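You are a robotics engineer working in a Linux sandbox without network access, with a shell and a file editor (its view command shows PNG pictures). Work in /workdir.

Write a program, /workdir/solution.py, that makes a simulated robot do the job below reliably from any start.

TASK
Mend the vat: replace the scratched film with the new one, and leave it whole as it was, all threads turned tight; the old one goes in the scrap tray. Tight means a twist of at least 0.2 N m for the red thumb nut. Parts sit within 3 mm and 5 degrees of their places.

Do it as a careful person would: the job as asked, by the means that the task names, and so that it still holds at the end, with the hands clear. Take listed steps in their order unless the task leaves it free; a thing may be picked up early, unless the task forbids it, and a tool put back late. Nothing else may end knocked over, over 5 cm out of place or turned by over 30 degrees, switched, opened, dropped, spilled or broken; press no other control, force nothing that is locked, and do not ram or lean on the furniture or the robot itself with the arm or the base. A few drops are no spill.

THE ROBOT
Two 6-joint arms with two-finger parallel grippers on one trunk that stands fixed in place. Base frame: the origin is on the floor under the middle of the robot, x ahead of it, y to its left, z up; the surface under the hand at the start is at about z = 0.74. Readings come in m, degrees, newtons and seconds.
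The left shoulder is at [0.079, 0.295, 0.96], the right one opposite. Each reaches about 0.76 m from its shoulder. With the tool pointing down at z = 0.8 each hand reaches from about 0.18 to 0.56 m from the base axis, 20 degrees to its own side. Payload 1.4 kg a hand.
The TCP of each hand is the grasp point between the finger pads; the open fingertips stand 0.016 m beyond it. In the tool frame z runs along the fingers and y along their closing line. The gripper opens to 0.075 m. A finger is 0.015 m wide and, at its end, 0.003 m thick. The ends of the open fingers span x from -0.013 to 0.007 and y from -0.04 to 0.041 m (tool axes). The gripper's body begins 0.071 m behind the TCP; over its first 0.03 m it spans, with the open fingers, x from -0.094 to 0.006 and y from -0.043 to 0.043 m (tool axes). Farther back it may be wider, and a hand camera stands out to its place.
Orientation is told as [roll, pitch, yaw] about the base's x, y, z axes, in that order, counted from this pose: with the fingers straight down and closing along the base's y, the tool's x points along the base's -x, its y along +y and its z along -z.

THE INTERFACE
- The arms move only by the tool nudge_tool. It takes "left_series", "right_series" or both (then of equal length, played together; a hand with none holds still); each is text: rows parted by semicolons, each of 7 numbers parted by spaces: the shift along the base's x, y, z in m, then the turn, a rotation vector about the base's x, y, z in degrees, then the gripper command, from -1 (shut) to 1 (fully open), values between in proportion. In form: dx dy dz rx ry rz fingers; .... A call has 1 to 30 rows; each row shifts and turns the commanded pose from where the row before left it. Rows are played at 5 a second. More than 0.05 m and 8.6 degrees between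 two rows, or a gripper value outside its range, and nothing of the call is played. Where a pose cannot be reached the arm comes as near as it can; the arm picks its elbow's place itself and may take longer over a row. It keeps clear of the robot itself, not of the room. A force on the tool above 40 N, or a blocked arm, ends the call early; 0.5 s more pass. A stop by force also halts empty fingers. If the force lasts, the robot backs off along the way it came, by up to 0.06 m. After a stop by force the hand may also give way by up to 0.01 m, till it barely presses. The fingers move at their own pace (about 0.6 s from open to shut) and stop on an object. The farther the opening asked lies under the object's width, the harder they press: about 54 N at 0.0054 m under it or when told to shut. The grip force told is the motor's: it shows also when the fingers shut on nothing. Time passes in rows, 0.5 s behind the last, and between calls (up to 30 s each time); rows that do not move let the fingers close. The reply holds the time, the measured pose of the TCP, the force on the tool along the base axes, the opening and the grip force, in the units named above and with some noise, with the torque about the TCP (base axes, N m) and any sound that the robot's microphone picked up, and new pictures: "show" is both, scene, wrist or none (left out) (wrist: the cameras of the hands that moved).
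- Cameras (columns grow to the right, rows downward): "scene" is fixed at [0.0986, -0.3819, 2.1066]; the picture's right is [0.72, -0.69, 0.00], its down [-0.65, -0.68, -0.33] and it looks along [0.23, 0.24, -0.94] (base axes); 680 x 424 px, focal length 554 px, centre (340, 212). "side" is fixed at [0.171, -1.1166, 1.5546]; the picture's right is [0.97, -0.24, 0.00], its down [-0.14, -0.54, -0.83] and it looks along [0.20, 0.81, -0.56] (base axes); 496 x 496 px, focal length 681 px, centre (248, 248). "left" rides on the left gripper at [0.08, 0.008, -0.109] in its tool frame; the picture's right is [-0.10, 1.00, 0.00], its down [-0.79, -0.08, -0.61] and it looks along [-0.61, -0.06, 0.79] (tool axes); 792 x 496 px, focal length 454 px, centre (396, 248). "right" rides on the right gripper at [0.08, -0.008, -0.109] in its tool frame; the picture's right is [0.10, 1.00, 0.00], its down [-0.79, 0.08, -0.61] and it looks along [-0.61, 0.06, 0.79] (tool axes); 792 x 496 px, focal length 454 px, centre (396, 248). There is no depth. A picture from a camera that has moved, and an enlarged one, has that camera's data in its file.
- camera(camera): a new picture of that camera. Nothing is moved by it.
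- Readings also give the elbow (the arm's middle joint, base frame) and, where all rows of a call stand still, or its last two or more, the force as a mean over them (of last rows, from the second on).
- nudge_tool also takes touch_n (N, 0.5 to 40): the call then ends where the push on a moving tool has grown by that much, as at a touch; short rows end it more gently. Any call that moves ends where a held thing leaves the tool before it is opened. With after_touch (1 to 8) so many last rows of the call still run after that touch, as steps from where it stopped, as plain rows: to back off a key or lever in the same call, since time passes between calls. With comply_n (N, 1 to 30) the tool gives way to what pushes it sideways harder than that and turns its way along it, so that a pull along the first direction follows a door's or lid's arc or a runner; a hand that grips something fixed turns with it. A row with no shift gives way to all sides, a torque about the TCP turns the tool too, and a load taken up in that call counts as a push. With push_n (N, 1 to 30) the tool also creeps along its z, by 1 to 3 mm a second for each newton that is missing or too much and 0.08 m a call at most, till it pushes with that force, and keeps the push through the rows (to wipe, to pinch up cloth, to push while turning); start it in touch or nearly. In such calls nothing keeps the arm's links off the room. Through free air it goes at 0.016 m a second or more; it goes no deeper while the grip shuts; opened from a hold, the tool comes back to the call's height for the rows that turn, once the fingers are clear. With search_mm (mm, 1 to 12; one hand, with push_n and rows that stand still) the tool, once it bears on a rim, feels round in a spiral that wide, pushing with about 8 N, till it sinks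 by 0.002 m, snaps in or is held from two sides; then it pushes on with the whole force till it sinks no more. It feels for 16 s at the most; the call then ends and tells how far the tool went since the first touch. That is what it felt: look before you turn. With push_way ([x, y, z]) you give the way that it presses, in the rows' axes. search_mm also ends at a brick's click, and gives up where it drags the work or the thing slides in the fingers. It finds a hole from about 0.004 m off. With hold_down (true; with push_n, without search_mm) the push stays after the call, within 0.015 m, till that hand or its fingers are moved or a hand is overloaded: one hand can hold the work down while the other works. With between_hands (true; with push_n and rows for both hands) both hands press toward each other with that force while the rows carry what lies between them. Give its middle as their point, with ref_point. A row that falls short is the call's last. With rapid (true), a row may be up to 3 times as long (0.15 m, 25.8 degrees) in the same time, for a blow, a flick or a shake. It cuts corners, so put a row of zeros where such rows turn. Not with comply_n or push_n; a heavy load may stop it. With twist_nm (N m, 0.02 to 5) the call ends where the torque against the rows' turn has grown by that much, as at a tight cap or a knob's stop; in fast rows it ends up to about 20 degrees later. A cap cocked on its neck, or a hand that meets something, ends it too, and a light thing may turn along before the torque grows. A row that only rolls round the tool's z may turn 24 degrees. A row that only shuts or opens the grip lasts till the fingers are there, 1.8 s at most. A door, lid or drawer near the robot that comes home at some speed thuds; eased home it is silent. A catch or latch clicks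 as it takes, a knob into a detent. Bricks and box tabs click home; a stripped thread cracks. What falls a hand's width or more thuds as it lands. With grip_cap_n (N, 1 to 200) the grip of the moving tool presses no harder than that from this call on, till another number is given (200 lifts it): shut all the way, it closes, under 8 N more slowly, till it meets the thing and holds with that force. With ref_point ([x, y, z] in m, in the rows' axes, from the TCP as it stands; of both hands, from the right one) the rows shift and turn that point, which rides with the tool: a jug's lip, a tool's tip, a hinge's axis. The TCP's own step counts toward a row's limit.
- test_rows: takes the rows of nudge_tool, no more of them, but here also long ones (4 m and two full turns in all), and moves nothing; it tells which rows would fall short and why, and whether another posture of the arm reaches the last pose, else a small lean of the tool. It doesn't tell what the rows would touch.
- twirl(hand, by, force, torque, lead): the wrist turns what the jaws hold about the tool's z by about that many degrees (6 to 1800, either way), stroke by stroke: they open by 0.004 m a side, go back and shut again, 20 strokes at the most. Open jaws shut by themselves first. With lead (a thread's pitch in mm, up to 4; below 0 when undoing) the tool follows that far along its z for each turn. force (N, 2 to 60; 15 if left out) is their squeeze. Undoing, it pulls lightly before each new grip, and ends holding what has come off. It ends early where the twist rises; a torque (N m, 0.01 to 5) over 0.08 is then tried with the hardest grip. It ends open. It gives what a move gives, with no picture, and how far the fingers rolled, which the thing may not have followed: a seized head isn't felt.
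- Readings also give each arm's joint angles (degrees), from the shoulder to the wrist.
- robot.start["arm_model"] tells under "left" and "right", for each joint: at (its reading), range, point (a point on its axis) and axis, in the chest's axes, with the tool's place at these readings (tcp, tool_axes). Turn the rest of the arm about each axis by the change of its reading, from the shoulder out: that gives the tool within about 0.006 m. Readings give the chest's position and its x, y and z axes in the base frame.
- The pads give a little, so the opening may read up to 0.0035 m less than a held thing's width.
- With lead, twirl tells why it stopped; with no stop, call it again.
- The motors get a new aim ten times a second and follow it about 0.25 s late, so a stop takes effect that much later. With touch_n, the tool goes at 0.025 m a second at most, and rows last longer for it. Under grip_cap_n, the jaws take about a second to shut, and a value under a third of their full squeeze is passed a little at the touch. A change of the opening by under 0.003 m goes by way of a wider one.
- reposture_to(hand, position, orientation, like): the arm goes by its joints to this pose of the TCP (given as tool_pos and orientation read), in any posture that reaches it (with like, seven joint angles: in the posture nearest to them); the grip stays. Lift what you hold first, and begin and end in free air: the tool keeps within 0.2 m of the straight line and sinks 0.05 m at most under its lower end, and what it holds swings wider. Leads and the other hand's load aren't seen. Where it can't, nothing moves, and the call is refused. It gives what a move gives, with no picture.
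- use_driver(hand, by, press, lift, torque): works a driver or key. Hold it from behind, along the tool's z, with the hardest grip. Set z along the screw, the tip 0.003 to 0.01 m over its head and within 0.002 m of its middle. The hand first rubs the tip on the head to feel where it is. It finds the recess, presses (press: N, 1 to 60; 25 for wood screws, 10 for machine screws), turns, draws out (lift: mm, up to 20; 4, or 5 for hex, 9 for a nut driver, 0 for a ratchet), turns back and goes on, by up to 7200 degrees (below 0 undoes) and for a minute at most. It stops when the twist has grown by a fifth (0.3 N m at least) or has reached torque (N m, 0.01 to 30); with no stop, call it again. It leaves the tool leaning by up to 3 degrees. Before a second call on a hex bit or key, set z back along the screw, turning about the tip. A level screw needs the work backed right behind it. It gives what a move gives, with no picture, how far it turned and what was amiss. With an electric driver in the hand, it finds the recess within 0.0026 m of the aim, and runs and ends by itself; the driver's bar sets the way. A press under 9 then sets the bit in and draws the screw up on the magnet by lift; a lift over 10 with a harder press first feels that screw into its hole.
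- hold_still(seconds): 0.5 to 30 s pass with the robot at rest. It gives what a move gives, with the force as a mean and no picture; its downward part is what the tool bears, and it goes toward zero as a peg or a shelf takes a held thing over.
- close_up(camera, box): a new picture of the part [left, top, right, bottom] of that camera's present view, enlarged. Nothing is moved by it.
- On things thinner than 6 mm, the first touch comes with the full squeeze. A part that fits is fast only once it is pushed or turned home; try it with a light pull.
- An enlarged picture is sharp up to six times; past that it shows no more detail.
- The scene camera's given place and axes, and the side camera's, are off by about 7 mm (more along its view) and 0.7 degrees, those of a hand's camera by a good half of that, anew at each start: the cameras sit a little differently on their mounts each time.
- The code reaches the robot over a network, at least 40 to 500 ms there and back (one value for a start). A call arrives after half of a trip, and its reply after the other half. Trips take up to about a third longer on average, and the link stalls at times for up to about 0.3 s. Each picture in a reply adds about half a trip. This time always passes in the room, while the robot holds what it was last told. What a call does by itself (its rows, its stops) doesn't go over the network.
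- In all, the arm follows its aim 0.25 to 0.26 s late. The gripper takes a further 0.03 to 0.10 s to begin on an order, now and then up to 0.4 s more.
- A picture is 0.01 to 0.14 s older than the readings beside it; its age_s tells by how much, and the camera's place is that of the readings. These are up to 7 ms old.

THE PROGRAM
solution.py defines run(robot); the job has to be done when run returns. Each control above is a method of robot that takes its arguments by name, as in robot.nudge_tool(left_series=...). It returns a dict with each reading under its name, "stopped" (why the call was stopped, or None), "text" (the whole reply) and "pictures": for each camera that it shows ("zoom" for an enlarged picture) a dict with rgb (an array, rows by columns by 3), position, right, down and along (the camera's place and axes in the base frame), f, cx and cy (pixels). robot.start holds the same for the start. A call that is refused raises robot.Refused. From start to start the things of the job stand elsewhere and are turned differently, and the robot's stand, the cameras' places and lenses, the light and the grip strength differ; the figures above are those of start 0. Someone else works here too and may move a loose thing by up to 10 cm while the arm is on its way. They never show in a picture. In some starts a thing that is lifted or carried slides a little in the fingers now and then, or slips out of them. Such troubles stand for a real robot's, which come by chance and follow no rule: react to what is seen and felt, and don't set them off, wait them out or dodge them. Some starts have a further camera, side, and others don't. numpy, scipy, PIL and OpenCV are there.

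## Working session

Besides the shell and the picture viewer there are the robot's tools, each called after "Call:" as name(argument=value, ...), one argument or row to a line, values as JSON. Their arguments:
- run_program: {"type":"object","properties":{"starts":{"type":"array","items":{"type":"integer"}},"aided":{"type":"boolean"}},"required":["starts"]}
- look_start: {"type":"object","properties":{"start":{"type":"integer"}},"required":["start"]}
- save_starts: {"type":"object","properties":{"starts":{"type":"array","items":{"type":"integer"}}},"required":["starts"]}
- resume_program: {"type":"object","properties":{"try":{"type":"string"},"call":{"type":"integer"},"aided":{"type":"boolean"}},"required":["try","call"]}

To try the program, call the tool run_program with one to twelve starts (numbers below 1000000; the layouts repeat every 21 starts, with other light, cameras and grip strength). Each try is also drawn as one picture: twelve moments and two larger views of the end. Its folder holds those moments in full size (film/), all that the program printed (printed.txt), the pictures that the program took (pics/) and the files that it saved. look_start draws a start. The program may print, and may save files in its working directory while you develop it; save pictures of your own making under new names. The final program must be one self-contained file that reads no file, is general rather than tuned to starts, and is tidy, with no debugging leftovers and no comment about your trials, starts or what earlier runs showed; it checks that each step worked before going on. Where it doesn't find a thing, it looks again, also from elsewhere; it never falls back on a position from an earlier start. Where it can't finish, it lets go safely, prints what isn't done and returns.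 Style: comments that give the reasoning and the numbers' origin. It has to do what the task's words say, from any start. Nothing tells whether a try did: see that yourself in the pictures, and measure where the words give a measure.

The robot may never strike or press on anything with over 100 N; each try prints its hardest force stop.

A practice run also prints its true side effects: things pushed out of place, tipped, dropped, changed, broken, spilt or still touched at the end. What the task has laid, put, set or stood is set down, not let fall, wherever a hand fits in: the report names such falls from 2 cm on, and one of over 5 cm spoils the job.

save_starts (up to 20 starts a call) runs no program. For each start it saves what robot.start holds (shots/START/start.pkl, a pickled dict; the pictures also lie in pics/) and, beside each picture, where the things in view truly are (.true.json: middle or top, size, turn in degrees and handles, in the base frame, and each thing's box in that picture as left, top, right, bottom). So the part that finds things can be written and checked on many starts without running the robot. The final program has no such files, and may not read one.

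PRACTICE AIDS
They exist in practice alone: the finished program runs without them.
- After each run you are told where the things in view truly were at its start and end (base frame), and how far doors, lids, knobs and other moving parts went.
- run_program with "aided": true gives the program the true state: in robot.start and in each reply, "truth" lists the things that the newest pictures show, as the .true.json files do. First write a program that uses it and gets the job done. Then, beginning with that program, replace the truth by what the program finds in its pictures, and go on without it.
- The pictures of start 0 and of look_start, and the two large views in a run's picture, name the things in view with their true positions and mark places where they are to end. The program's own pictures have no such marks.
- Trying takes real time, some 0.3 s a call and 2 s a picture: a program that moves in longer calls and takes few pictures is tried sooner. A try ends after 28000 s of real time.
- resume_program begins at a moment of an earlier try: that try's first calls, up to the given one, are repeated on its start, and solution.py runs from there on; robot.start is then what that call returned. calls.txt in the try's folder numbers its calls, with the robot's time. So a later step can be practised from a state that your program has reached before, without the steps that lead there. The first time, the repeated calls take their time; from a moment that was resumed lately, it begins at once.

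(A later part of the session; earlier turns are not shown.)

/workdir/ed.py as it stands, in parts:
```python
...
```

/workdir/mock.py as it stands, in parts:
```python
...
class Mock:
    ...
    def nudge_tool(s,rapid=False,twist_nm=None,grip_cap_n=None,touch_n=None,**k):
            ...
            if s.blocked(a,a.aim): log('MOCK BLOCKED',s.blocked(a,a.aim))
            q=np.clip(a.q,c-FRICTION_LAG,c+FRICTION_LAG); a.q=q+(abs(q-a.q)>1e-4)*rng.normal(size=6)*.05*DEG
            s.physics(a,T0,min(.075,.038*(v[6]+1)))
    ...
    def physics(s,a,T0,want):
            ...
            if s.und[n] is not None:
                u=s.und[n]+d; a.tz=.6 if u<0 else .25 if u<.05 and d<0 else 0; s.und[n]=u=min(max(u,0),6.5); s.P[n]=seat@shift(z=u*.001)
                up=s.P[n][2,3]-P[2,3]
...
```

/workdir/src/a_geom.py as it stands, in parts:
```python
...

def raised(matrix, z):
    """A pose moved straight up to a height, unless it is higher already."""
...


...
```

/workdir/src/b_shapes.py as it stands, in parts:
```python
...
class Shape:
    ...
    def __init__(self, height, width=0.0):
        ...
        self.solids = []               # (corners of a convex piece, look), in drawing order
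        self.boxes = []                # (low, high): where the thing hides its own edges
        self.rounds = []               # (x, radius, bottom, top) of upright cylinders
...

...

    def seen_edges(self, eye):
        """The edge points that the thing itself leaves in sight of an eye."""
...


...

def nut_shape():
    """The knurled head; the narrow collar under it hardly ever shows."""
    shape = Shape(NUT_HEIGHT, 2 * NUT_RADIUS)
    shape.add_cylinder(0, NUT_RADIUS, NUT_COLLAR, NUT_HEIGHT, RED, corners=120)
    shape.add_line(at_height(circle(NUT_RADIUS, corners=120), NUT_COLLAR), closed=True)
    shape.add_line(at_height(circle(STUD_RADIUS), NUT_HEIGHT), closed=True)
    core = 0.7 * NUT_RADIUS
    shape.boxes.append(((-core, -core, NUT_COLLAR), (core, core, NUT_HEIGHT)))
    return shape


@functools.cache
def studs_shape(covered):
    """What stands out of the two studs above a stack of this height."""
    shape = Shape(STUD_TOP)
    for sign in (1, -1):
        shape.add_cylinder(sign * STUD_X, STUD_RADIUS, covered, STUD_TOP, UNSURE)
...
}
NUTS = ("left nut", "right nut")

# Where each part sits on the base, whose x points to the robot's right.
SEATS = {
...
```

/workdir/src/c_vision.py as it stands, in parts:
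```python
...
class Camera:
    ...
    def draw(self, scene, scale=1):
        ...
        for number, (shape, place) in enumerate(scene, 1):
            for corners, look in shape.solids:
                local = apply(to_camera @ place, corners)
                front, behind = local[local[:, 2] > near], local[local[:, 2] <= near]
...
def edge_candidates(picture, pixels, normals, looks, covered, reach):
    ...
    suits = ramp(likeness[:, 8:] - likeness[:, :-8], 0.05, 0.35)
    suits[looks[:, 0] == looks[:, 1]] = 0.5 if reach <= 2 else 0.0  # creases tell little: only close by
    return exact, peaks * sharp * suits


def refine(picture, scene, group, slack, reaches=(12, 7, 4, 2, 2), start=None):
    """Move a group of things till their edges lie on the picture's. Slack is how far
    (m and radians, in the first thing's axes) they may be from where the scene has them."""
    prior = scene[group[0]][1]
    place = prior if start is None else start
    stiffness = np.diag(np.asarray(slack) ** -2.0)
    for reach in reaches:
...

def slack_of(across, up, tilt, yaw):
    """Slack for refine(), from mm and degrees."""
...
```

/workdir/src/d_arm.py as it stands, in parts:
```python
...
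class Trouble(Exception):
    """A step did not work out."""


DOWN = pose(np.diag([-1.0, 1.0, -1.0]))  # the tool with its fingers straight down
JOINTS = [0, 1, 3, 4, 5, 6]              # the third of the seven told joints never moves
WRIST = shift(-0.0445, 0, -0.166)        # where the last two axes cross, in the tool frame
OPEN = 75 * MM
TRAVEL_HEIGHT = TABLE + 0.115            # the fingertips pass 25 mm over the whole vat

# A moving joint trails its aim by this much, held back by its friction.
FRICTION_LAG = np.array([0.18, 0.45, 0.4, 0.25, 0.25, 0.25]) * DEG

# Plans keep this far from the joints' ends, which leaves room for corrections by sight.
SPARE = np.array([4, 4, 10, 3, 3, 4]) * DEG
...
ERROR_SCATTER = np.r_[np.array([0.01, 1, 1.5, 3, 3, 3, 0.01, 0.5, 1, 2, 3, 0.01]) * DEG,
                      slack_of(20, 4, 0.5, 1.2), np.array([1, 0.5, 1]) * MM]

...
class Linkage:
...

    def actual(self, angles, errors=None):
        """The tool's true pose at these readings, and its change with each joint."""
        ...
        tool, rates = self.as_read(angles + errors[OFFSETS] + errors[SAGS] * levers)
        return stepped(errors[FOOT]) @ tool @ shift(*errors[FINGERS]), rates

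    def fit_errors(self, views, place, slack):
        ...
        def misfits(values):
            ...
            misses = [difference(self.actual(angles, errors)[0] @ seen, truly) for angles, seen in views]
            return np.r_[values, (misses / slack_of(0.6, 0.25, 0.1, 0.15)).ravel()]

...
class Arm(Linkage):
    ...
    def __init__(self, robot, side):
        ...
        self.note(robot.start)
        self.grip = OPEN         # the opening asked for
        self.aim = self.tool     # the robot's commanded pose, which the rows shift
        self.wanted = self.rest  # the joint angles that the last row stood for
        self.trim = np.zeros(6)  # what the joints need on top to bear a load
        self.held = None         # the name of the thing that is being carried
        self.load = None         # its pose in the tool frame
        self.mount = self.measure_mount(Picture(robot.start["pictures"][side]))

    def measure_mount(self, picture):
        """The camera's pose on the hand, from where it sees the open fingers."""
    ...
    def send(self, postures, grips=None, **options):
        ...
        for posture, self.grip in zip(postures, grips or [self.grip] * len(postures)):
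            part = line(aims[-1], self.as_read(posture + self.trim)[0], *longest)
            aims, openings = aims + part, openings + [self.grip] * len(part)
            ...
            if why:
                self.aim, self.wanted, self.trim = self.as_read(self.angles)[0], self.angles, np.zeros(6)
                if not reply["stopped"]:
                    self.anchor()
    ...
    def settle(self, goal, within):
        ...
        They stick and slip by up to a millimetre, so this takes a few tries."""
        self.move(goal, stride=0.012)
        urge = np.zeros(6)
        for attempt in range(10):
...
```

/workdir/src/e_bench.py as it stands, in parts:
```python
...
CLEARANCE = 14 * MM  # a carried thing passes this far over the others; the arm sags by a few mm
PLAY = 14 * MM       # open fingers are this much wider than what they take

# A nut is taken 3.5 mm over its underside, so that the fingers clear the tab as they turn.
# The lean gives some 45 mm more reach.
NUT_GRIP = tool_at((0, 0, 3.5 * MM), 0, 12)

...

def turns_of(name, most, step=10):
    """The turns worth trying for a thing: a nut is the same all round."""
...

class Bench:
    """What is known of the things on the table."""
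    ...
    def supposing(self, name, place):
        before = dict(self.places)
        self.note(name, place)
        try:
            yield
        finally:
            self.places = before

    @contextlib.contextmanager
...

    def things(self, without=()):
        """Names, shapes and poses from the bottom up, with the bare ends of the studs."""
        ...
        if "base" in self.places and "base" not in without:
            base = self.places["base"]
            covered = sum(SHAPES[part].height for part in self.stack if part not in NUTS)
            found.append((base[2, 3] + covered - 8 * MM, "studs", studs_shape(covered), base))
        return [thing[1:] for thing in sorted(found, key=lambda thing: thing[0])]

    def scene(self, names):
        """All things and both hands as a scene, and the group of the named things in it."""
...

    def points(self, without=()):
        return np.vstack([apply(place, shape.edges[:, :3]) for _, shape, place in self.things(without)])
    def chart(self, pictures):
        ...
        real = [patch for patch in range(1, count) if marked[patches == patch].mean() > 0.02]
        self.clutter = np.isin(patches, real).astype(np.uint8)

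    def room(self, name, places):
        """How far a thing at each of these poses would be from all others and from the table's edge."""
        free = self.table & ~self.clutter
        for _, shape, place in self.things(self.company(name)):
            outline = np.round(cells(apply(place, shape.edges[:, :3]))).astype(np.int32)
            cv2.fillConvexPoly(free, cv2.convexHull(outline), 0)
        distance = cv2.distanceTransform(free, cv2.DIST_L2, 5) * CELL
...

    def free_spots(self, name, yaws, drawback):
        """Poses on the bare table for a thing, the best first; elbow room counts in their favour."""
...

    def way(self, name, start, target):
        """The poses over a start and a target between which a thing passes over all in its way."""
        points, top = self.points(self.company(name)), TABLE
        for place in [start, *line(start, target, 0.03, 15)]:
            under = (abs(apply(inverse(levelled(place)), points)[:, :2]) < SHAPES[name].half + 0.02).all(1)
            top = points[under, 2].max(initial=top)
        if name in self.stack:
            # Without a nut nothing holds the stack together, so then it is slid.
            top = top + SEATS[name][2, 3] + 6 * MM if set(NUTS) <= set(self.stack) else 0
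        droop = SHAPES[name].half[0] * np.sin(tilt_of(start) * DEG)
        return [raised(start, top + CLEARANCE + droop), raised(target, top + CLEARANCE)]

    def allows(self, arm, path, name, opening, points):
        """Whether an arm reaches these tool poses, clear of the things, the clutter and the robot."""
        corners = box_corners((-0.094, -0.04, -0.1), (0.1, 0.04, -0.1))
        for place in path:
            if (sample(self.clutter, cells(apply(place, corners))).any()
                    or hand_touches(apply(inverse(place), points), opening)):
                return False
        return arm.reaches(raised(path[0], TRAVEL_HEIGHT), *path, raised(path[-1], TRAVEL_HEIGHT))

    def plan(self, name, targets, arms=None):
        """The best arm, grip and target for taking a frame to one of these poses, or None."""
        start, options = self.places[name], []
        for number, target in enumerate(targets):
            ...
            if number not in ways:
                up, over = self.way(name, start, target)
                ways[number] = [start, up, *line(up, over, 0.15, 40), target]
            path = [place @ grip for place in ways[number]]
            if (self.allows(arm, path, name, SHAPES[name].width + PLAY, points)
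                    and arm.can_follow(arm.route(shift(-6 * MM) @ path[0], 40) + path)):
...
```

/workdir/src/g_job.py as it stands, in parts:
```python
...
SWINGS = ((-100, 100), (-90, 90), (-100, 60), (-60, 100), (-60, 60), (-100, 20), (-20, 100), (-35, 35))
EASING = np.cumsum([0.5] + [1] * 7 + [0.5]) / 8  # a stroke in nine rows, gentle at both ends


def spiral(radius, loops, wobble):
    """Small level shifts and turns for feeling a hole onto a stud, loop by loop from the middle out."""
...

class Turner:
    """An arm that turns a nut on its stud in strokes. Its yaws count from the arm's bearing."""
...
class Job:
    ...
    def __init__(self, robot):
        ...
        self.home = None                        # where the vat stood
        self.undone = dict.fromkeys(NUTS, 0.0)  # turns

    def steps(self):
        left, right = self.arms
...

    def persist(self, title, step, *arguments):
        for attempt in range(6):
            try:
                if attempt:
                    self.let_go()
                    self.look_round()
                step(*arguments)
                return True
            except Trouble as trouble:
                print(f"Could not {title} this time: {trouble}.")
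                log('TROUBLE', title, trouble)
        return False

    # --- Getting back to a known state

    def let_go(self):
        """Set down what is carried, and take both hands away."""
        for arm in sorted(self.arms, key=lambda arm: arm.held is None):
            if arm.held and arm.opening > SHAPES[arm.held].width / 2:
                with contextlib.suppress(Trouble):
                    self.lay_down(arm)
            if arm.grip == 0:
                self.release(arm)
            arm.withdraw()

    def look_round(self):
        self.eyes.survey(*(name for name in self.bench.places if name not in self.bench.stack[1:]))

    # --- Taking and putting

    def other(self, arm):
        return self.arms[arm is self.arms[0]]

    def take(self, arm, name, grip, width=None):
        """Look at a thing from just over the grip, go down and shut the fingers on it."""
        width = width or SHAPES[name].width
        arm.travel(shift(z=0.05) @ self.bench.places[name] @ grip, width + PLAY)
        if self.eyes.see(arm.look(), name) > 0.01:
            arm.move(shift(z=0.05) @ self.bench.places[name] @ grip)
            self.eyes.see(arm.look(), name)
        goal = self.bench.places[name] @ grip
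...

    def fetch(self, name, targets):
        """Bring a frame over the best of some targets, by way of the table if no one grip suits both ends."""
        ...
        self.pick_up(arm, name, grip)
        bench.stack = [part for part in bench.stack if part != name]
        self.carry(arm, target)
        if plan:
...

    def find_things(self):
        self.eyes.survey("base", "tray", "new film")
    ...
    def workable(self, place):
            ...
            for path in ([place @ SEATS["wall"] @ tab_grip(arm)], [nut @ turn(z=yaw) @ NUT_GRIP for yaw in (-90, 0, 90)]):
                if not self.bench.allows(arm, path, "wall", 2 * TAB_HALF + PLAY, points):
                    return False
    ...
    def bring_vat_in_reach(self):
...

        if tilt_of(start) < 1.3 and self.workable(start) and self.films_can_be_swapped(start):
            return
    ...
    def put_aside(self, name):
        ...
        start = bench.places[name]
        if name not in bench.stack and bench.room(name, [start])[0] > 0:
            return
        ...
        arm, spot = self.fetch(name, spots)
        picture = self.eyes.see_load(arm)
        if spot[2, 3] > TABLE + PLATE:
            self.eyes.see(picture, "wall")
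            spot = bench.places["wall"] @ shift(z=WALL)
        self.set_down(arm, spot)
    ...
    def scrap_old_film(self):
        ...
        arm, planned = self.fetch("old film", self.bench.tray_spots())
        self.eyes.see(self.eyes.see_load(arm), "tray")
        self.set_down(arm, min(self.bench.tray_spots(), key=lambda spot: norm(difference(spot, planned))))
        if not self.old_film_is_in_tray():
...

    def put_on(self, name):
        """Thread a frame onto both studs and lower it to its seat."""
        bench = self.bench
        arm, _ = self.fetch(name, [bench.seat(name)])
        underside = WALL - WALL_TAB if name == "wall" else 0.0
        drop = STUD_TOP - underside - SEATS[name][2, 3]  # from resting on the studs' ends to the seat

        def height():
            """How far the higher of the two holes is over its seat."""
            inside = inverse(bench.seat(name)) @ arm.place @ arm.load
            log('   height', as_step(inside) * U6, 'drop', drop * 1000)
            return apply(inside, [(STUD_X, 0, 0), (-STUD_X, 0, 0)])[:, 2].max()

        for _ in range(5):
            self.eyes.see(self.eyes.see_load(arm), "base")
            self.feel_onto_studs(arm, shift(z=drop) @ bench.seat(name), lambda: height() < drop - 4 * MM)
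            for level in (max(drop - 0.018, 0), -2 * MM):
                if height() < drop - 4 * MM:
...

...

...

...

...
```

```bash
cd /workdir
python3 - <<'E' 2>&1 | head -30
exec(open('/workdir/dev.py').read())
import re
R={}
for run in sorted(glob.glob('runs/019_start*')):
    s0,LL=readlog(run); lines_=open(run+'/out.txt').read().split('\n'); want={}
    for i,l in enumerate(lines_):
        m=re.match(r'(\d+) \S+ (.) took (wall|ring|old film|new film) ',l)
        if m and ' moved ' in lines_[i+1] and ' moved ' in lines_[i+2]:
            for d in (1,2): want[int(m[1])+d]=m[3] if int(m[1])>70 else 'vat'
    for side in ('left','right'):
        A=Linkage(s0,side); aim=A.tool.copy()
        for n,name,k,r in LL:
            if name=='reposture_to' and k['hand']==side: aim=pose(Rotation.from_euler('xyz',k['orientation'],degrees=True).as_matrix(),k['position'])@DOWN
            if name=='nudge_tool' and side+'_series' in k:
                for row in k[side+'_series'].split(';'):
                    v=np.array(row.split(),float); aim=advanced(aim,np.r_[v[:3],v[3:6]*DEG])
                T=pose(Rotation.from_euler('xyz',r[side+'_orientation'],degrees=True).as_matrix(),r[side+'_tool_pos'])@DOWN
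                if r['stopped']: aim=T
                if n in want:
                    t=tru(r,'wall' if want[n]=='vat' else want[n])
                    if not t or t['foot_top_z'][0]<(.772 if want[n]=='vat' else .75): continue
                    q=A.solve(T,np.array(r[side+'_joint angles'])[JOINTS]*DEG,A.as_read); qc=A.solve(aim,q,A.as_read); J=A.as_read(q)[1]; d=np.array(t['centre'])-A.actual(q)[0][:3,3]
                    R.setdefault(want[n].split()[-1],[]).append((J[2]+J[3]*d[1]-J[4]*d[0],qc-q,r[side+'_wrist_force'][2]))
for k,v in R.items():
    X=np.array([x[0] for x in v]);Y=np.array([x[1] for x in v]); c=(X*Y).sum(0)/(X*X).sum(0)
    print(k,len(v),'Fz',np.mean([x[2] for x in v]).round(2),'W if K=80/10:',c*[80,80,80,10,10,10],'lever',np.sqrt((X*X).mean(0)),'res',(Y-c*X).std(0)/DEG)
E
python3 mock.py 2 | head -3; python3 - <<'E'
exec(open('/workdir/dev.py').read())
s=pickle.load(open('shots/2/start.pkl','rb')); print(s['left_tool_pos'],s['left_orientation'],s['left_joint angles'],s['arm_model']['left']['range'])
E
```

```text
<stdin>:25: RuntimeWarning: invalid value encountered in divide
wall 30 Fz -2.26 W if K=80/10: [ nan 2.2  2.02 2.22 1.9  1.59] lever [0.   0.44 0.27 0.04 0.05 0.01] res [ nan 0.22 0.3  0.29 0.23 0.15]
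film 30 Fz -1.66 W if K=80/10: [ nan 1.25 2.47 1.25 1.05 1.19] lever [0.   0.42 0.27 0.06 0.06 0.02] res [ nan 0.24 0.27 0.51 0.22 0.2 ]
ring 28 Fz -1.16 W if K=80/10: [ nan 0.92 1.96 0.69 0.78 0.54] lever [0.   0.44 0.28 0.07 0.05 0.02] res [ nan 0.22 0.37 0.3  0.18 0.12]
vat 9 Fz -7.06 W if K=80/10: [ nan 7.26 8.43 6.26 6.35 4.66] lever [0.   0.41 0.24 0.02 0.06 0.01] res [ nan 0.25 0.19 0.37 0.29 0.09]
Could not find the things this time: the left hand gets no view of [0.5  0.09].
Could not find the things this time: the left hand gets no view of [0.5  0.09].
Could not find the things this time: the left hand gets no view of [0.5  0.09].
[0.2432, 0.4836, 1.0248] [0.9, 0.0, 0.2] [-38.5, 4.6, 0.0, 89.6, 85.2, 90.7, -38.3] [[-148.0, 173.0], [-88.0, 118.0], [0.0, 0.0], [2.0, 175.0], [-88.0, 88.0], [2.0, 178.0], [-118.0, 118.0]]
```

```bash
cd /workdir; python3 - <<'E' 2>&1 | head -30
exec(open('/workdir/dev.py').read())
s=pickle.load(open('shots/2/start.pkl','rb')); A=Linkage(s,'left'); P=lying(.5,.09)
spot = lying(*P[:2, 3], A.bearing(P)) @ tool_at((-.09, 0, .145), 0, 20)
print(A.solve(spot,A.rest), A.reaches(spot))
s0,L=readlog('runs/019_start2'); print([(x[0],x[1]) for x in L[:14]]); print(s0['right_tool_pos'])
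print([x[3]['text'][:300] for x in L if x[1]=='test_rows'][:1])
E
```

```text
[ 0.45  0.34  1.75  0.7   1.57 -0.  ] True
[(1, 'nudge_tool'), (2, 'reposture_to'), (3, 'camera'), (4, 'close_up'), (5, 'camera'), (6, 'close_up'), (7, 'camera'), (8, 'close_up'), (9, 'camera'), (10, 'close_up'), (11, 'close_up'), (12, 'close_up'), (13, 'close_up'), (14, 'close_up')]
[0.2636, -0.069, 0.9916]
[]
```

```bash
cd /workdir
cat > tmp/own.py <<'E'
exec(open('/workdir/dev.py').read())
E1=[]
for st in (0,4,6,9,17):
    run=f'runs/019_start{st}'; L=_lg(run); seen=set()
    for f in sorted(glob.glob(run+'/snap/*_alone.pkl')):
        n=int(f.split('/snap/')[1][:4]); name=f.split('/snap/')[1][5:-10].replace('_',' ')
        fb=run+'/snap/%04d_base.pkl'%n
        if name in NUTS or not os.path.exists(fb) or name in seen: continue
        seen.add(name); t=tru(L[n][3],name); tb=tru(L[n][3],'base')
        pic,sc,g,P0=snapload(f); _,sb,gb,B0=snapload(fb); row=[]
        B=refine(pic,moved(sb,gb,levelled(B0)),gb,slack_of(10,.15,.04,4),(7,4,2,2)).place
        for P in (P0,refine(pic,sc,g,slack_of(3,.2,1,1.5)*[1,1,1,1,.2,1],(12,7,4,2,2)).place):
            est=(inverse(B)@P@shift(z=SHAPES[name].height/2))[:3,3]; tr=(turn(z=-yaw_of(B))[:3,:3]@(np.array(t['centre'])-[*tb['centre'][:2],.74])); row+=list((est-tr)*1000)
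        E1.append(row); print(st,name,np.round(row,1))
print(np.sqrt(np.mean(np.square(E1),0)))
E
python3 tmp/own.py | head -20
```

```text
0 new film [-1.1 -0.   0.3 -1.3 -0.   0.1]
0 ring [-0.4 -0.1  0.7 -0.5 -0.1  0.6]
0 wall [-1.6  0.7 -0.  -1.8  0.7  0.1]
4 new film [1.4 0.4 1.2 1.1 0.4 0.6]
4 ring [ 1.2  1.8 -0.2  1.2  1.4 -0. ]
4 wall [ 1.   0.9 -0.1  0.7  0.8 -0. ]
6 new film [ 1.8  0.2 -0.6 -0.  -0.3 -1.2]
6 ring [ 0.3 -0.1  0.7 -0.2 -3.1  2.6]
6 wall [ 0.6  1.  -0.4  0.6  1.  -0.2]
9 new film [-1.1  0.8 -1.  -0.4  0.8 -0.5]
9 ring [ 0.2  0.1  1.   0.7 -0.1  0. ]
9 wall [ 1.2 -0.1 -0.4  1.  -0.1 -0.3]
17 new film [ 0.1 -1.6  0.2  0.2 -1.4  0.1]
17 ring [-0.6 -0.1  0.7 -0.9 -0.1  0.9]
17 wall [ 0.1  0.  -0.   0.5  0.   0.2]
[1.   0.77 0.63 0.87 1.05 0.82]
```

```bash
cd /workdir; cp -r src tmp/src_019; python3 - <<'E'
from ed import *
# ---- shapes: faces that show from one side only
sub('b_','''        self.boxes = []                # (low''','''        self.faces = []                # (corners, look, 1 or -1): these show from above or from below only
        self.boxes = []                # (low''')
sub('b_','''    def seen_edges(self, eye):''','''    def seen_pieces(self, eye):
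        return self.solids + [(corners, look) for corners, look, up in self.faces if up * (eye[2] - corners[0, 2]) > 0]

    def seen_edges(self, eye):''')
between('b_','def nut_shape','@functools.cache','''def nut_shape():
    """A head on a narrow collar. The dark bore tells which way up it is."""
    shape = Shape(NUT_HEIGHT, 2 * NUT_RADIUS)
    for radius, bottom, top in ((NUT_RADIUS / 2, 0, NUT_COLLAR), (NUT_RADIUS, NUT_COLLAR, NUT_HEIGHT)):
        corners = int(radius / (0.11 * MM))
        shape.add_cylinder(0, radius, bottom, top, RED, corners)
        shape.add_line(at_height(circle(radius, 0, corners), bottom), closed=True)
        shape.boxes.append(((-0.7 * radius, -0.7 * radius, bottom), (0.7 * radius, 0.7 * radius, top)))
    for z, up in ((0, -1), (NUT_HEIGHT, 1)):
        bore = at_height(circle(STUD_RADIUS, 0, 40), z)
        shape.faces.append((bore, DARK, up))
        shape.add_line(bore, closed=True)
    return shape


''')
sub('b_','''NUTS = ("left nut", "right nut")
''','''NUTS = ("left nut", "right nut")
WEIGHTS = {"base": 2.1, "old film": 1.3, "new film": 1.3, "ring": 0.9, "wall": 2.15, **dict.fromkeys(NUTS, 0.1)}  # N
''')
sub('c_','for corners, look in shape.solids:\n                local','for corners, look in shape.seen_pieces(apply(inverse(place), self.place[:3, 3])):\n                local')
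sub('c_','''    suits[looks[:, 0] == looks[:, 1]] = 0.5 if reach <= 2 else 0.0  # creases tell little: only close by
''','''    if reach <= 2:  # close by, any step counts by half at a crease, and at steel, which may mirror any colour
        suits = np.maximum(suits, 0.5 * ((looks[:, 0] == looks[:, 1]) | (looks == STEEL).any(1))[:, None])
''')
sub('c_','''    """Move a group of things till their edges lie on the picture's. Slack is how far
    (m and radians, in the first thing's axes) they may be from where the scene has them."""
    prior = scene[group[0]][1]
    place = prior if start is None else start
    stiffness = np.diag(np.asarray(slack) ** -2.0)''','''    """Move a group of things till their edges lie on the picture's. Slack is the covariance
    of a step, in the first thing's axes, from where the scene has them."""
    place = prior = scene[group[0]][1]
    stiffness = np.linalg.inv(slack)''')
sub('c_','reaches=(12, 7, 4, 2, 2), start=None):','reaches=(12, 7, 4, 2, 2)):')
between('c_','def slack_of','def find','''def scatter(across, up, tilt, yaw):
    """The usual size of a step, from mm and degrees."""
    return np.array([across * MM, across * MM, up * MM, tilt * DEG, tilt * DEG, yaw * DEG])


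def slack_of(*sizes):
    return np.diag(scatter(*sizes) ** 2)


''')
# ---- arm
sub('d_','slack_of(20, 4, 0.5, 1.2)','scatter(20, 4, 0.5, 1.2)')
sub('d_','slack_of(0.6, 0.25, 0.1, 0.15)','scatter(0.6, 0.25, 0.1, 0.15)')
sub('d_','''    """A step did not work out."""
''','''    """A step did not work out."""


class Lost(Trouble):
    """A thing is not where it was thought, and may lie any way up."""

    def __init__(self, name):
        super().__init__(f"the {name} is not where it should be")
        self.name = name
''')
sub('d_','''# Plans keep this far''','''STIFFNESS = np.array([80, 80, 80, 10, 10, 10])  # N m a radian, from how the joints yield to a load

# Plans keep this far''')
sub('d_','''0.25, 0.25, 0.25]) * DEG

STIFF''','''0.25, 0.25, 0.25]) * DEG
STIFF''')
between('d_','    def actual(self','        return stepped(errors[FOOT])','''    def levers(self, angles, point):
        """The lever on each joint of a weight at a point of the tool."""
        tool, rates = self.as_read(angles)
        x, y, _ = tool[:3, :3] @ point
        return rates[2] + rates[3] * y - rates[4] * x

    def actual(self, angles, errors=None):
        """The tool's true pose at these readings, and its change with each joint."""
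        errors = self.errors if errors is None else errors
        levers = self.levers(angles, (-0.0445, 0, -0.13))  # the gripper's middle, on the roll axis
        tool, rates = self.as_read(angles + errors[OFFSETS] + errors[SAGS] * levers)
''')
sub('d_','''        self.grip = OPEN         # the opening asked for
        self.aim = self.tool     # the robot's commanded pose, which the rows shift
        self.wanted = self.rest  # the joint angles that the last row stood for
        self.trim = np.zeros(6)  # what the joints need on top to bear a load
        self.held = None         # the name of the thing that is being carried
        self.load = None         # its pose in the tool frame
''','''        self.grip = OPEN     # the opening asked for
        self.held = None     # the name of the thing that is being carried
        self.load = shift()  # its pose in the tool frame
        self.burden = 0.0    # how much of its weight the arm bears
        self.start_afresh()
''')
sub('d_','''    def measure_mount(self''','''    def start_afresh(self):
        """Go on from where the arm stands, as the robot does after a stop."""
        self.aim = self.as_read(self.angles)[0]  # the robot's commanded pose, which the rows shift
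        self.wanted = np.clip(self.angles, self.limits[0] + DEG, self.limits[1] - DEG)  # the last row's posture
        self.trim = np.zeros(6)                  # what the joints have shown to need on top of that

    def measure_mount(self''')
sub('d_','''            part = line(aims[-1], self.as_read(posture + self.trim)[0], *longest)''','''            bearing = self.burden * self.levers(posture, self.load[:3, 3]) / STIFFNESS
            part = line(aims[-1], self.as_read(posture + self.trim + bearing)[0], *longest)''')
sub('d_','''                self.aim, self.wanted, self.trim = self.as_read(self.angles)[0], self.angles, np.zeros(6)
''','''                self.start_afresh()
''')
sub('d_','''        self.move(goal, stride=0.012)
        urge''','''        self.move(goal, stride=6 * MM)
        urge''')
# ---- bench
sub('e_','''PLAY = 14 * MM       # open fingers are this much wider than what they take
''','''PLAY = 14 * MM       # open fingers are this much wider than what they take
ROBOT_EDGE = (0.2, 0.42)  # x and |y| of the plate that bears the arms, plus 20 mm; it hangs low over the table
LEANS = (-32, 38)         # beyond these the gripper's body or its camera meets the table
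''')
sub('e_','''# A nut is taken 3.5 mm over its underside, so that the fingers clear the tab as they turn.
# The lean gives some 45 mm more reach.
NUT_GRIP = tool_at((0, 0, 3.5 * MM), 0, 12)''','''# A nut is taken by its head alone, so that the fingers clear the tab as they turn.
# The lean gives some 45 mm more reach.
NUT_LEAN = 12
NUT_GRIP = tool_at((0, 0, NUT_COLLAR), 0, NUT_LEAN)''')
sub('e_','''def turns_of(''','''def lowest(name, place):
    return apply(place, SHAPES[name].edges[:, :3])[:, 2].min()


def righting_lean(load):
    """The lean of the hand at which a held nut is most nearly upright."""
    return min(range(*LEANS), key=lambda lean: tilt_of(tool_at((0, 0, 0), 0, lean) @ load))


def nut_grips(arm, place):
    """The ways to pinch a loose nut across its head, the best first. One that has toppled
    is taken at one end of the hand's leans, to be set down at the other."""
    head = apply(place, (0, 0, (NUT_COLLAR + NUT_HEIGHT) / 2))
    if tilt_of(place) < 20:
        tools = [lying(*head[:2], arm.bearing(place) + swing, place[2, 3]) @ NUT_GRIP
                 for swing in (0, 30, -30, 60, -60, 90, -90)]
        return [inverse(place) @ tool for tool in tools]
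    head[2] = max(head[2], lowest(NUTS[0], place) + 8 * MM)
    along = np.arctan2(place[1, 2], place[0, 2]) / DEG
    yaws = (along, along + 180) if tilt_of(place) < 160 else arm.bearing(place) + np.array([0, 45, -45, 90, -90])
    grips = [inverse(place) @ tool_at(head, yaw, lean) @ shift(z=2 * MM) for lean in (*LEANS[::-1], 25, -20) for yaw in yaws]
    return [grip for grip in grips
            if tilt_of(tool_at((0, 0, 0), 0, righting_lean(inverse(grip))) @ inverse(grip)) < max(20, tilt_of(place) - 50)]


def backed_off(tool, distance):
    """A tool pose moved up as steeply as its open fingers allow."""
    up = np.array([0, 0, 1]) - tool[2, 1] * tool[:3, 1]
    return shift(*(distance * up / norm(up))) @ tool


def turns_of(''')
sub('e_','''class Bench:''','''def drawn_out(name, place):
    """A thing's pose moved ahead till it is clear of the robot's plate."""
    points = apply(place, footprint(name))
    return shift(ROBOT_EDGE[0] - points[abs(points[:, 1]) < ROBOT_EDGE[1], 0].min(initial=ROBOT_EDGE[0])) @ place


class Bench:''')
sub('e_','''        self.clutter = np.isin(patches, real).astype(np.uint8)
''','''        self.clutter = np.isin(patches, real).astype(np.uint8)
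        self.table[(abs(GRID[..., :2]) < ROBOT_EDGE).all(2)] = 0
''')
sub('e_','''        for _, shape, place in self.things(self.company(name)):
            outline = np.round(cells(apply(place, shape.edges[:, :3]))).astype(np.int32)
            cv2.fillConvexPoly(free, cv2.convexHull(outline), 0)''','''        for other, shape, place in self.things(self.company(name)):
            taken = [place, drawn_out(other, place)] if other == "new film" else [place]
            outline = np.vstack([cells(apply(at, shape.edges[:, :3])) for at in taken])
            cv2.fillConvexPoly(free, cv2.convexHull(np.round(outline).astype(np.int32)), 0)''')
between('e_','    def way(','    def plan(','''    def way(self, name, start, target):
        """The poses by which a thing rises from a start, and those by which it then gets over
        a target. It is carried no higher than needed, so that it would not fall far."""
        points = self.points(self.company(name))
        out = drawn_out(name, start)
        places, heights = [drawn_out(name, place) for place in (out, *line(out, target, 0.03, 15))], []
        for place in places:
            under = (abs(apply(inverse(levelled(place)), points)[:, :2]) < SHAPES[name].half + 0.025).all(1)
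            below = place[2, 3] - lowest(name, place) + (SEATS[name][2, 3] if name in self.stack else 0)
            heights.append(points[under, 2].max(initial=TABLE) + below + CLEARANCE)
        up, *across = (shift(z=max(heights[max(0, i - 1):i + 2]) - place[2, 3]) @ place for i, place in enumerate(places))
        return [shift(z=8 * MM) @ start, shift(z=8 * MM) @ out, raised(up, start[2, 3] + 8 * MM)], across

    def allows(self, arm, path, opening, points):
        """Whether an arm reaches these tool poses, clear of the things, the clutter and the table."""
        outline = np.array([(x, y, z) for x, z in ((-0.094, -0.06), (0.1, -0.092)) for y in (-0.04, 0.04)])
        for place in path:
            corners = apply(place, outline)
            if (sample(self.clutter, cells(corners)).any() or corners[:, 2].min() < TABLE + 8 * MM
                    or hand_touches(apply(inverse(place), points), opening)):
                return False
        return arm.reaches(raised(path[0], TRAVEL_HEIGHT), *path, raised(path[-1], TRAVEL_HEIGHT))

''')
sub('e_','''                up, over = self.way(name, start, target)
                ways[number] = [start, up, *line(up, over, 0.15, 40), target]
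            path = [place @ grip for place in ways[number]]
            if (self.allows(arm, path, name, SHAPES''','''                rise, across = self.way(name, start, target)
                ways[number] = [start, rise[-1], *across[::-3][::-1], target]
            path = [place @ grip for place in ways[number]]
            if (self.allows(arm, path, SHAPES''')
E
cat > src/f_eyes.py <<'E'
# ----------------------------------------------------------------------------
# Looking: the scene camera tells roughly where things are, the hand cameras exactly.
# ----------------------------------------------------------------------------

FOUND = 0.45     # a right pose has 0.6 to 0.85 of its edges in the picture, a wrong one about 0.3
EXPECTED = 0.33  # less will do for a thing that is just where it was thought
FAR_REACHES = (24, 15, 9, 5, 3, 2, 2)

# In a partial view, height and tilt trade off against position. So a thing that is known to
# lie flat is held to that firmly: all points of an edge err alike, and would outvote it.
FLAT = slack_of(10, 0.15, 0.04, 4)
ANY_WAY = slack_of(15, 20, 12, 10)

# Views of the vat for measuring an arm: fingertips short of it and over the table, swing, lean.
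VIEWS = ((0.09, 0.145, 0, 20), (0.05, 0.10, 65, 5), (0.09, 0.11, 0, 30), (0.05, 0.10, -65, 5))


def vantage(arm, place, short, height, swing, lean):
    """A tool pose in reach from which the hand's camera sees a place."""
    bearing = arm.bearing(place)
    for nearer in (0, 0.02, -0.02, 0.04, -0.04, 0.07, -0.07, 0.1, 0.15, 0.2):
        spot = lying(*place[:2, 3], bearing) @ shift(-nearer) @ turn(z=swing) @ tool_at((-short, 0, height), 0, lean)
        if arm.reaches(spot) and arm.can_follow(arm.route(shift(-8 * MM) @ spot, 25)):
            return spot
    raise Trouble(f"the {arm.side} hand gets no view of {place[:2, 3].round(2)}")


def best_of(fits):
    return max(fits, key=lambda fit: fit.merit)


def tumbles(name):
    """The ways in which a thing may have come to rest after a fall, over a spot of the table."""
    if name in NUTS:
        ways = [turn(), turn(x=180), *(turn(z=yaw) @ turn(y=90) for yaw in range(0, 360, 30))]
        return [shift(z=NUT_RADIUS) @ way @ shift(z=-NUT_HEIGHT / 2) for way in ways]
    return [shift()] + [shift(z=0.03) @ turn(roll, pitch) for roll in (0, 15, -15, 30, -30) for pitch in (0, 13, -13)]


class Eyes:
    """Keeps the bench up to date from pictures."""

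    def __init__(self, robot, bench):
        self.robot, self.bench = robot, bench
        self.first = Picture(robot.start["pictures"]["scene"])

    # --- By the scene camera

    def overview(self):
        return Picture(self.robot.camera(camera="scene")["pictures"]["scene"])

    def survey(self, *names):
        """With the arms out of the way, check where these things are, and seek those that are gone."""
        for arm in self.bench.arms:
            arm.withdraw()
        for name in names:
            if name in self.bench.places and self.confirm(name, self.bench.places[name]):
                continue
            if not any(self.confirm(name, place) for place in self.candidates(name)):
                self.seek_by_hand(name)

    def confirm(self, name, place):
        """Whether an enlarged scene picture shows a thing at about this pose."""
        reach = SHAPES[name].half + 0.03
        pixels = self.first.pixels(apply(place, box_corners((*-reach, 0), (*reach, 0.06))))
        box = np.clip([pixels.min(0), pixels.max(0)], 0, self.first.size).astype(int)
        if (box[1] - box[0]).min() < 16:
            return False
        picture = Picture(self.robot.close_up(camera="scene", box=box.ravel().tolist())["pictures"]["zoom"])
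        fit = find(picture, *self.bench.scene(name, place), slack_of(10, 0.1, 1, 5), 0.02, keep=1)
        log('confirm', self.robot.n, name, round(fit.merit, 2), fit.count, fit.place[:3, 3] * 1000, round(yaw_of(fit.place), 1), round(tilt_of(fit.place), 1))
        if fit.merit > FOUND:
            self.bench.note(name, slid(place, fit.place))
        return fit.merit > FOUND

    def candidates(self, name):
        """The three likeliest poses of a thing that lies flat anywhere on the table."""
        picture, places = self.overview(), self.bench.places
        yaw = yaw_of(places.get(name, places.get("base", turn(z=-90))))
        scene, group = self.without_twin(name, lying(0.45, 0.05, yaw))
        fits = [refine(picture, moved(scene, group, place), group, slack_of(15, 0.1, 0.1, 8), (7, 4, 2, 2))
                for place in search(picture, scene, group, 0.45, turns_of(name, 90), 10)]
        found = [levelled(fit.place) for fit in sorted(fits, key=lambda fit: -fit.merit)]
        return [place for i, place in enumerate(found) if all(apart(place, better) > 0.015 for better in found[:i])][:3]

    def without_twin(self, name, place):
        """A scene for seeking a thing, in which what could be taken for it is masked out."""
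        company = self.bench.company(name)
        with self.bench.supposing(name, place):
            twins = [other for other in self.bench.places if other not in company
                     and (other.split()[-1] == name.split()[-1] or (name in NUTS and other == "tray"))]
            return [(SHAPES[part], self.bench.places[part]) for part in company + twins], list(range(len(company)))

    # --- By the hands' cameras

    def seek_by_hand(self, name):
        """Look for a thing where it was last, where the scene camera suggests, and then all over the table."""
        last = self.bench.places.get(name)
        spots = self.candidates(name)
        if last is not None:
            spots = [spot for spot in spots[:1] if apart(spot, last) < 0.1] + [levelled(last)] + spots
        spots += [lying(x, y, yaw_of(spots[0])) for x in (0.3, 0.45, 0.6) for y in (0.4, 0.2, 0, -0.2, -0.4)]
        for spot in spots:
            arm, other = sorted(self.bench.arms, key=lambda arm: abs(arm.distance(spot) - 0.4))
            other.withdraw()
            with contextlib.suppress(Trouble):
                self.bench.note(name, self.inspect(arm, name, spot))
                return
        raise Trouble(f"the {name} is nowhere to be seen")

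    def inspect(self, arm, name, spot):
        """Find a thing that lies any way up near a spot: roughly from high up, then from two sides."""
        def tumbled(picture, around, distance, most):
            fits = [find(picture, *self.without_twin(name, levelled(around) @ way), ANY_WAY, distance,
                         turns_of(name, most), keep=2) for way in tumbles(name)]
            return sorted((fit for fit in fits if -0.02 < lowest(name, fit.place) - TABLE < 0.08),
                          key=lambda fit: -fit.merit * min(1, fit.count / 150))

        arm.travel(vantage(arm, spot, 0.04, 0.19, 0, 5), OPEN)
        rough = tumbled(arm.look(), spot, 0.12, 60)
        log('rough', self.robot.n, name, [(round(f.merit, 2), f.count, (f.place[:3, 3] * 1000).round(), round(tilt_of(f.place))) for f in rough[:1]])
        if not rough or rough[0].merit < EXPECTED:
            raise Lost(name)
        pictures = []
        for swing in (35, -35):
            arm.travel(vantage(arm, rough[0].place, 0.03, 0.1 if name in NUTS else 0.15, swing, 8), OPEN)
            pictures.append(arm.look())
        pairs = [(fit, refine(second, *self.bench.scene(name, fit.place), 4 * fit.spread + slack_of(1, 1, 0.3, 0.3)))
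                 for first, second in (pictures, pictures[::-1]) for fit in tumbled(first, rough[0].place, 0.04, 10)[:5]]
        fit = best_of([Fit(spot)] + [Fit(then.place, (fit.support + then.support) / 2, (fit.count + then.count) / 2)
                                     for fit, then in pairs])
        log('inspect', self.robot.n, name, round(fit.merit, 2), fit.count, fit.place[:3, 3] * 1000, round(yaw_of(fit.place)), round(tilt_of(fit.place)))
        snap(pictures[1], *self.bench.scene(name, fit.place), fit.place, self.robot.n, 'inspect ' + name)
        if fit.merit < FOUND:
            raise Lost(name)
        if tilt_of(fit.place) > (12 if name in NUTS else 1.5):
            return fit.place
        return levelled(fit.place, None if fit.place[2, 3] < TABLE + 3 * MM else fit.place[2, 3])

    def see(self, picture, name):
        """Measure a thing in a hand camera's picture. Tells how far it was from where it was thought."""
        name = self.bench.company(name)[0]
        place = self.bench.places[name]
        flat = tilt_of(place) < 0.1
        scene, group = self.bench.scene(name, place)
        slack = FLAT if flat else slack_of(5, 1, 0.5, 3)
        fit = best_of([refine(picture, scene, group, slack, FAR_REACHES[1:]), find(picture, scene, group, slack, 0.025, keep=2)])
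        log('see', self.robot.n, name, round(fit.merit, 2), fit.count, difference(fit.place, place) * U6)
        snap(picture, scene, group, fit.place, self.robot.n, name)
        if fit.merit < (EXPECTED if apart(fit.place, place) < 8 * MM else FOUND):
            raise Lost(name)
        self.bench.note(name, slid(place, fit.place) if flat else fit.place)
        return apart(fit.place, place)

    def see_part(self, picture, name, place, slack):
        """Measure one part of the stack by itself."""
        with self.bench.apart_from_stack(name):
            scene, group = self.bench.scene(name, place)
        fit = best_of(refine(picture, scene, group, slack, FAR_REACHES[first:]) for first in (0, 3))
        log('part', self.robot.n, name, round(fit.merit, 2), fit.count, as_step(inverse(place) @ fit.place) * U6)
        snap(picture, scene, group, fit.place, self.robot.n, name + ' part')
        if fit.merit < EXPECTED:
            raise Lost(name)
        return fit.place

    def see_load(self, arm):
        """Measure how the carried thing sits in the fingers, as it may have slid. Gives the picture."""
        picture = arm.look()

        def fitted(load, slack, reaches):
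            return refine(picture, *self.bench.scene(arm.held, arm.place @ load), slack, reaches)

        slack = slack_of(2, 0.5, 0.2, 0.1) if arm.held in NUTS else slack_of(3, 1, 2, 1.5)
        kept = best_of(fitted(arm.load, slack, FAR_REACHES[first:]) for first in (1, 3))
        slipped = best_of(fitted(shift(along) @ turn(y=swing) @ arm.load, slack_of(4, 3, 5, 1.5), FAR_REACHES)
                          for along in (0, 7 * MM, -7 * MM) for swing in (0, 7, -7, 16, -16))
        fit = slipped if slipped.merit > max(FOUND, kept.merit + 0.1) else kept
        log('load', self.robot.n, arm.held, round(kept.merit, 2), round(slipped.merit, 2), fit.count, as_step(inverse(arm.place @ arm.load) @ fit.place) * U6)
        snap(picture, *self.bench.scene(arm.held, arm.place @ arm.load), fit.place, self.robot.n, arm.held + ' load')
        if fit.merit > EXPECTED:
            arm.load = inverse(arm.place) @ fit.place
        self.bench.note(arm.held, arm.place @ arm.load)
        return picture

    def calibrate(self, arm, level):
        """Fit an arm's errors so that the vat stays put in views from several sides, and lies
        where the scene camera has it. Level says that it is known to stand flat on the table."""
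        self.survey("base")
        vat, views = levelled(self.bench.places["base"]), []
        for view in VIEWS:
            arm.travel(vantage(arm, vat, *view), OPEN)
            picture = arm.look()
            fit = find(picture, *self.bench.scene("base", vat), slack_of(20, 20, 6, 6), 0.07, (-6, 0, 6))
            log('view', self.robot.n, round(fit.merit, 2), fit.count, difference(fit.place, vat) * U6)
            snap(picture, *self.bench.scene("base", vat), fit.place, self.robot.n, 'view')
            if fit.merit < FOUND:
                raise Trouble("the vat is not where it was")
            views.append((arm.angles, inverse(arm.place) @ fit.place))
            misfit = arm.fit_errors(views, vat, scatter(1, 0.2, 0.1, 0.4) if level else scatter(1, 4, 3, 0.4))
        seen = arm.place @ views[-1][1]
        log('calib', arm.side, round(misfit, 1), 'tilt', round(tilt_of(seen), 1), arm.errors[:12] / DEG, arm.errors[12:18] * U6, arm.errors[18:] * 1000)
        self.survey("base")
        if misfit > 3 or apart(self.bench.places["base"], vat) > 5 * MM:
            raise Trouble("the vat moved while it was being measured")
        # With one end up on a frame the vat would tilt by 2.4 degrees at least.
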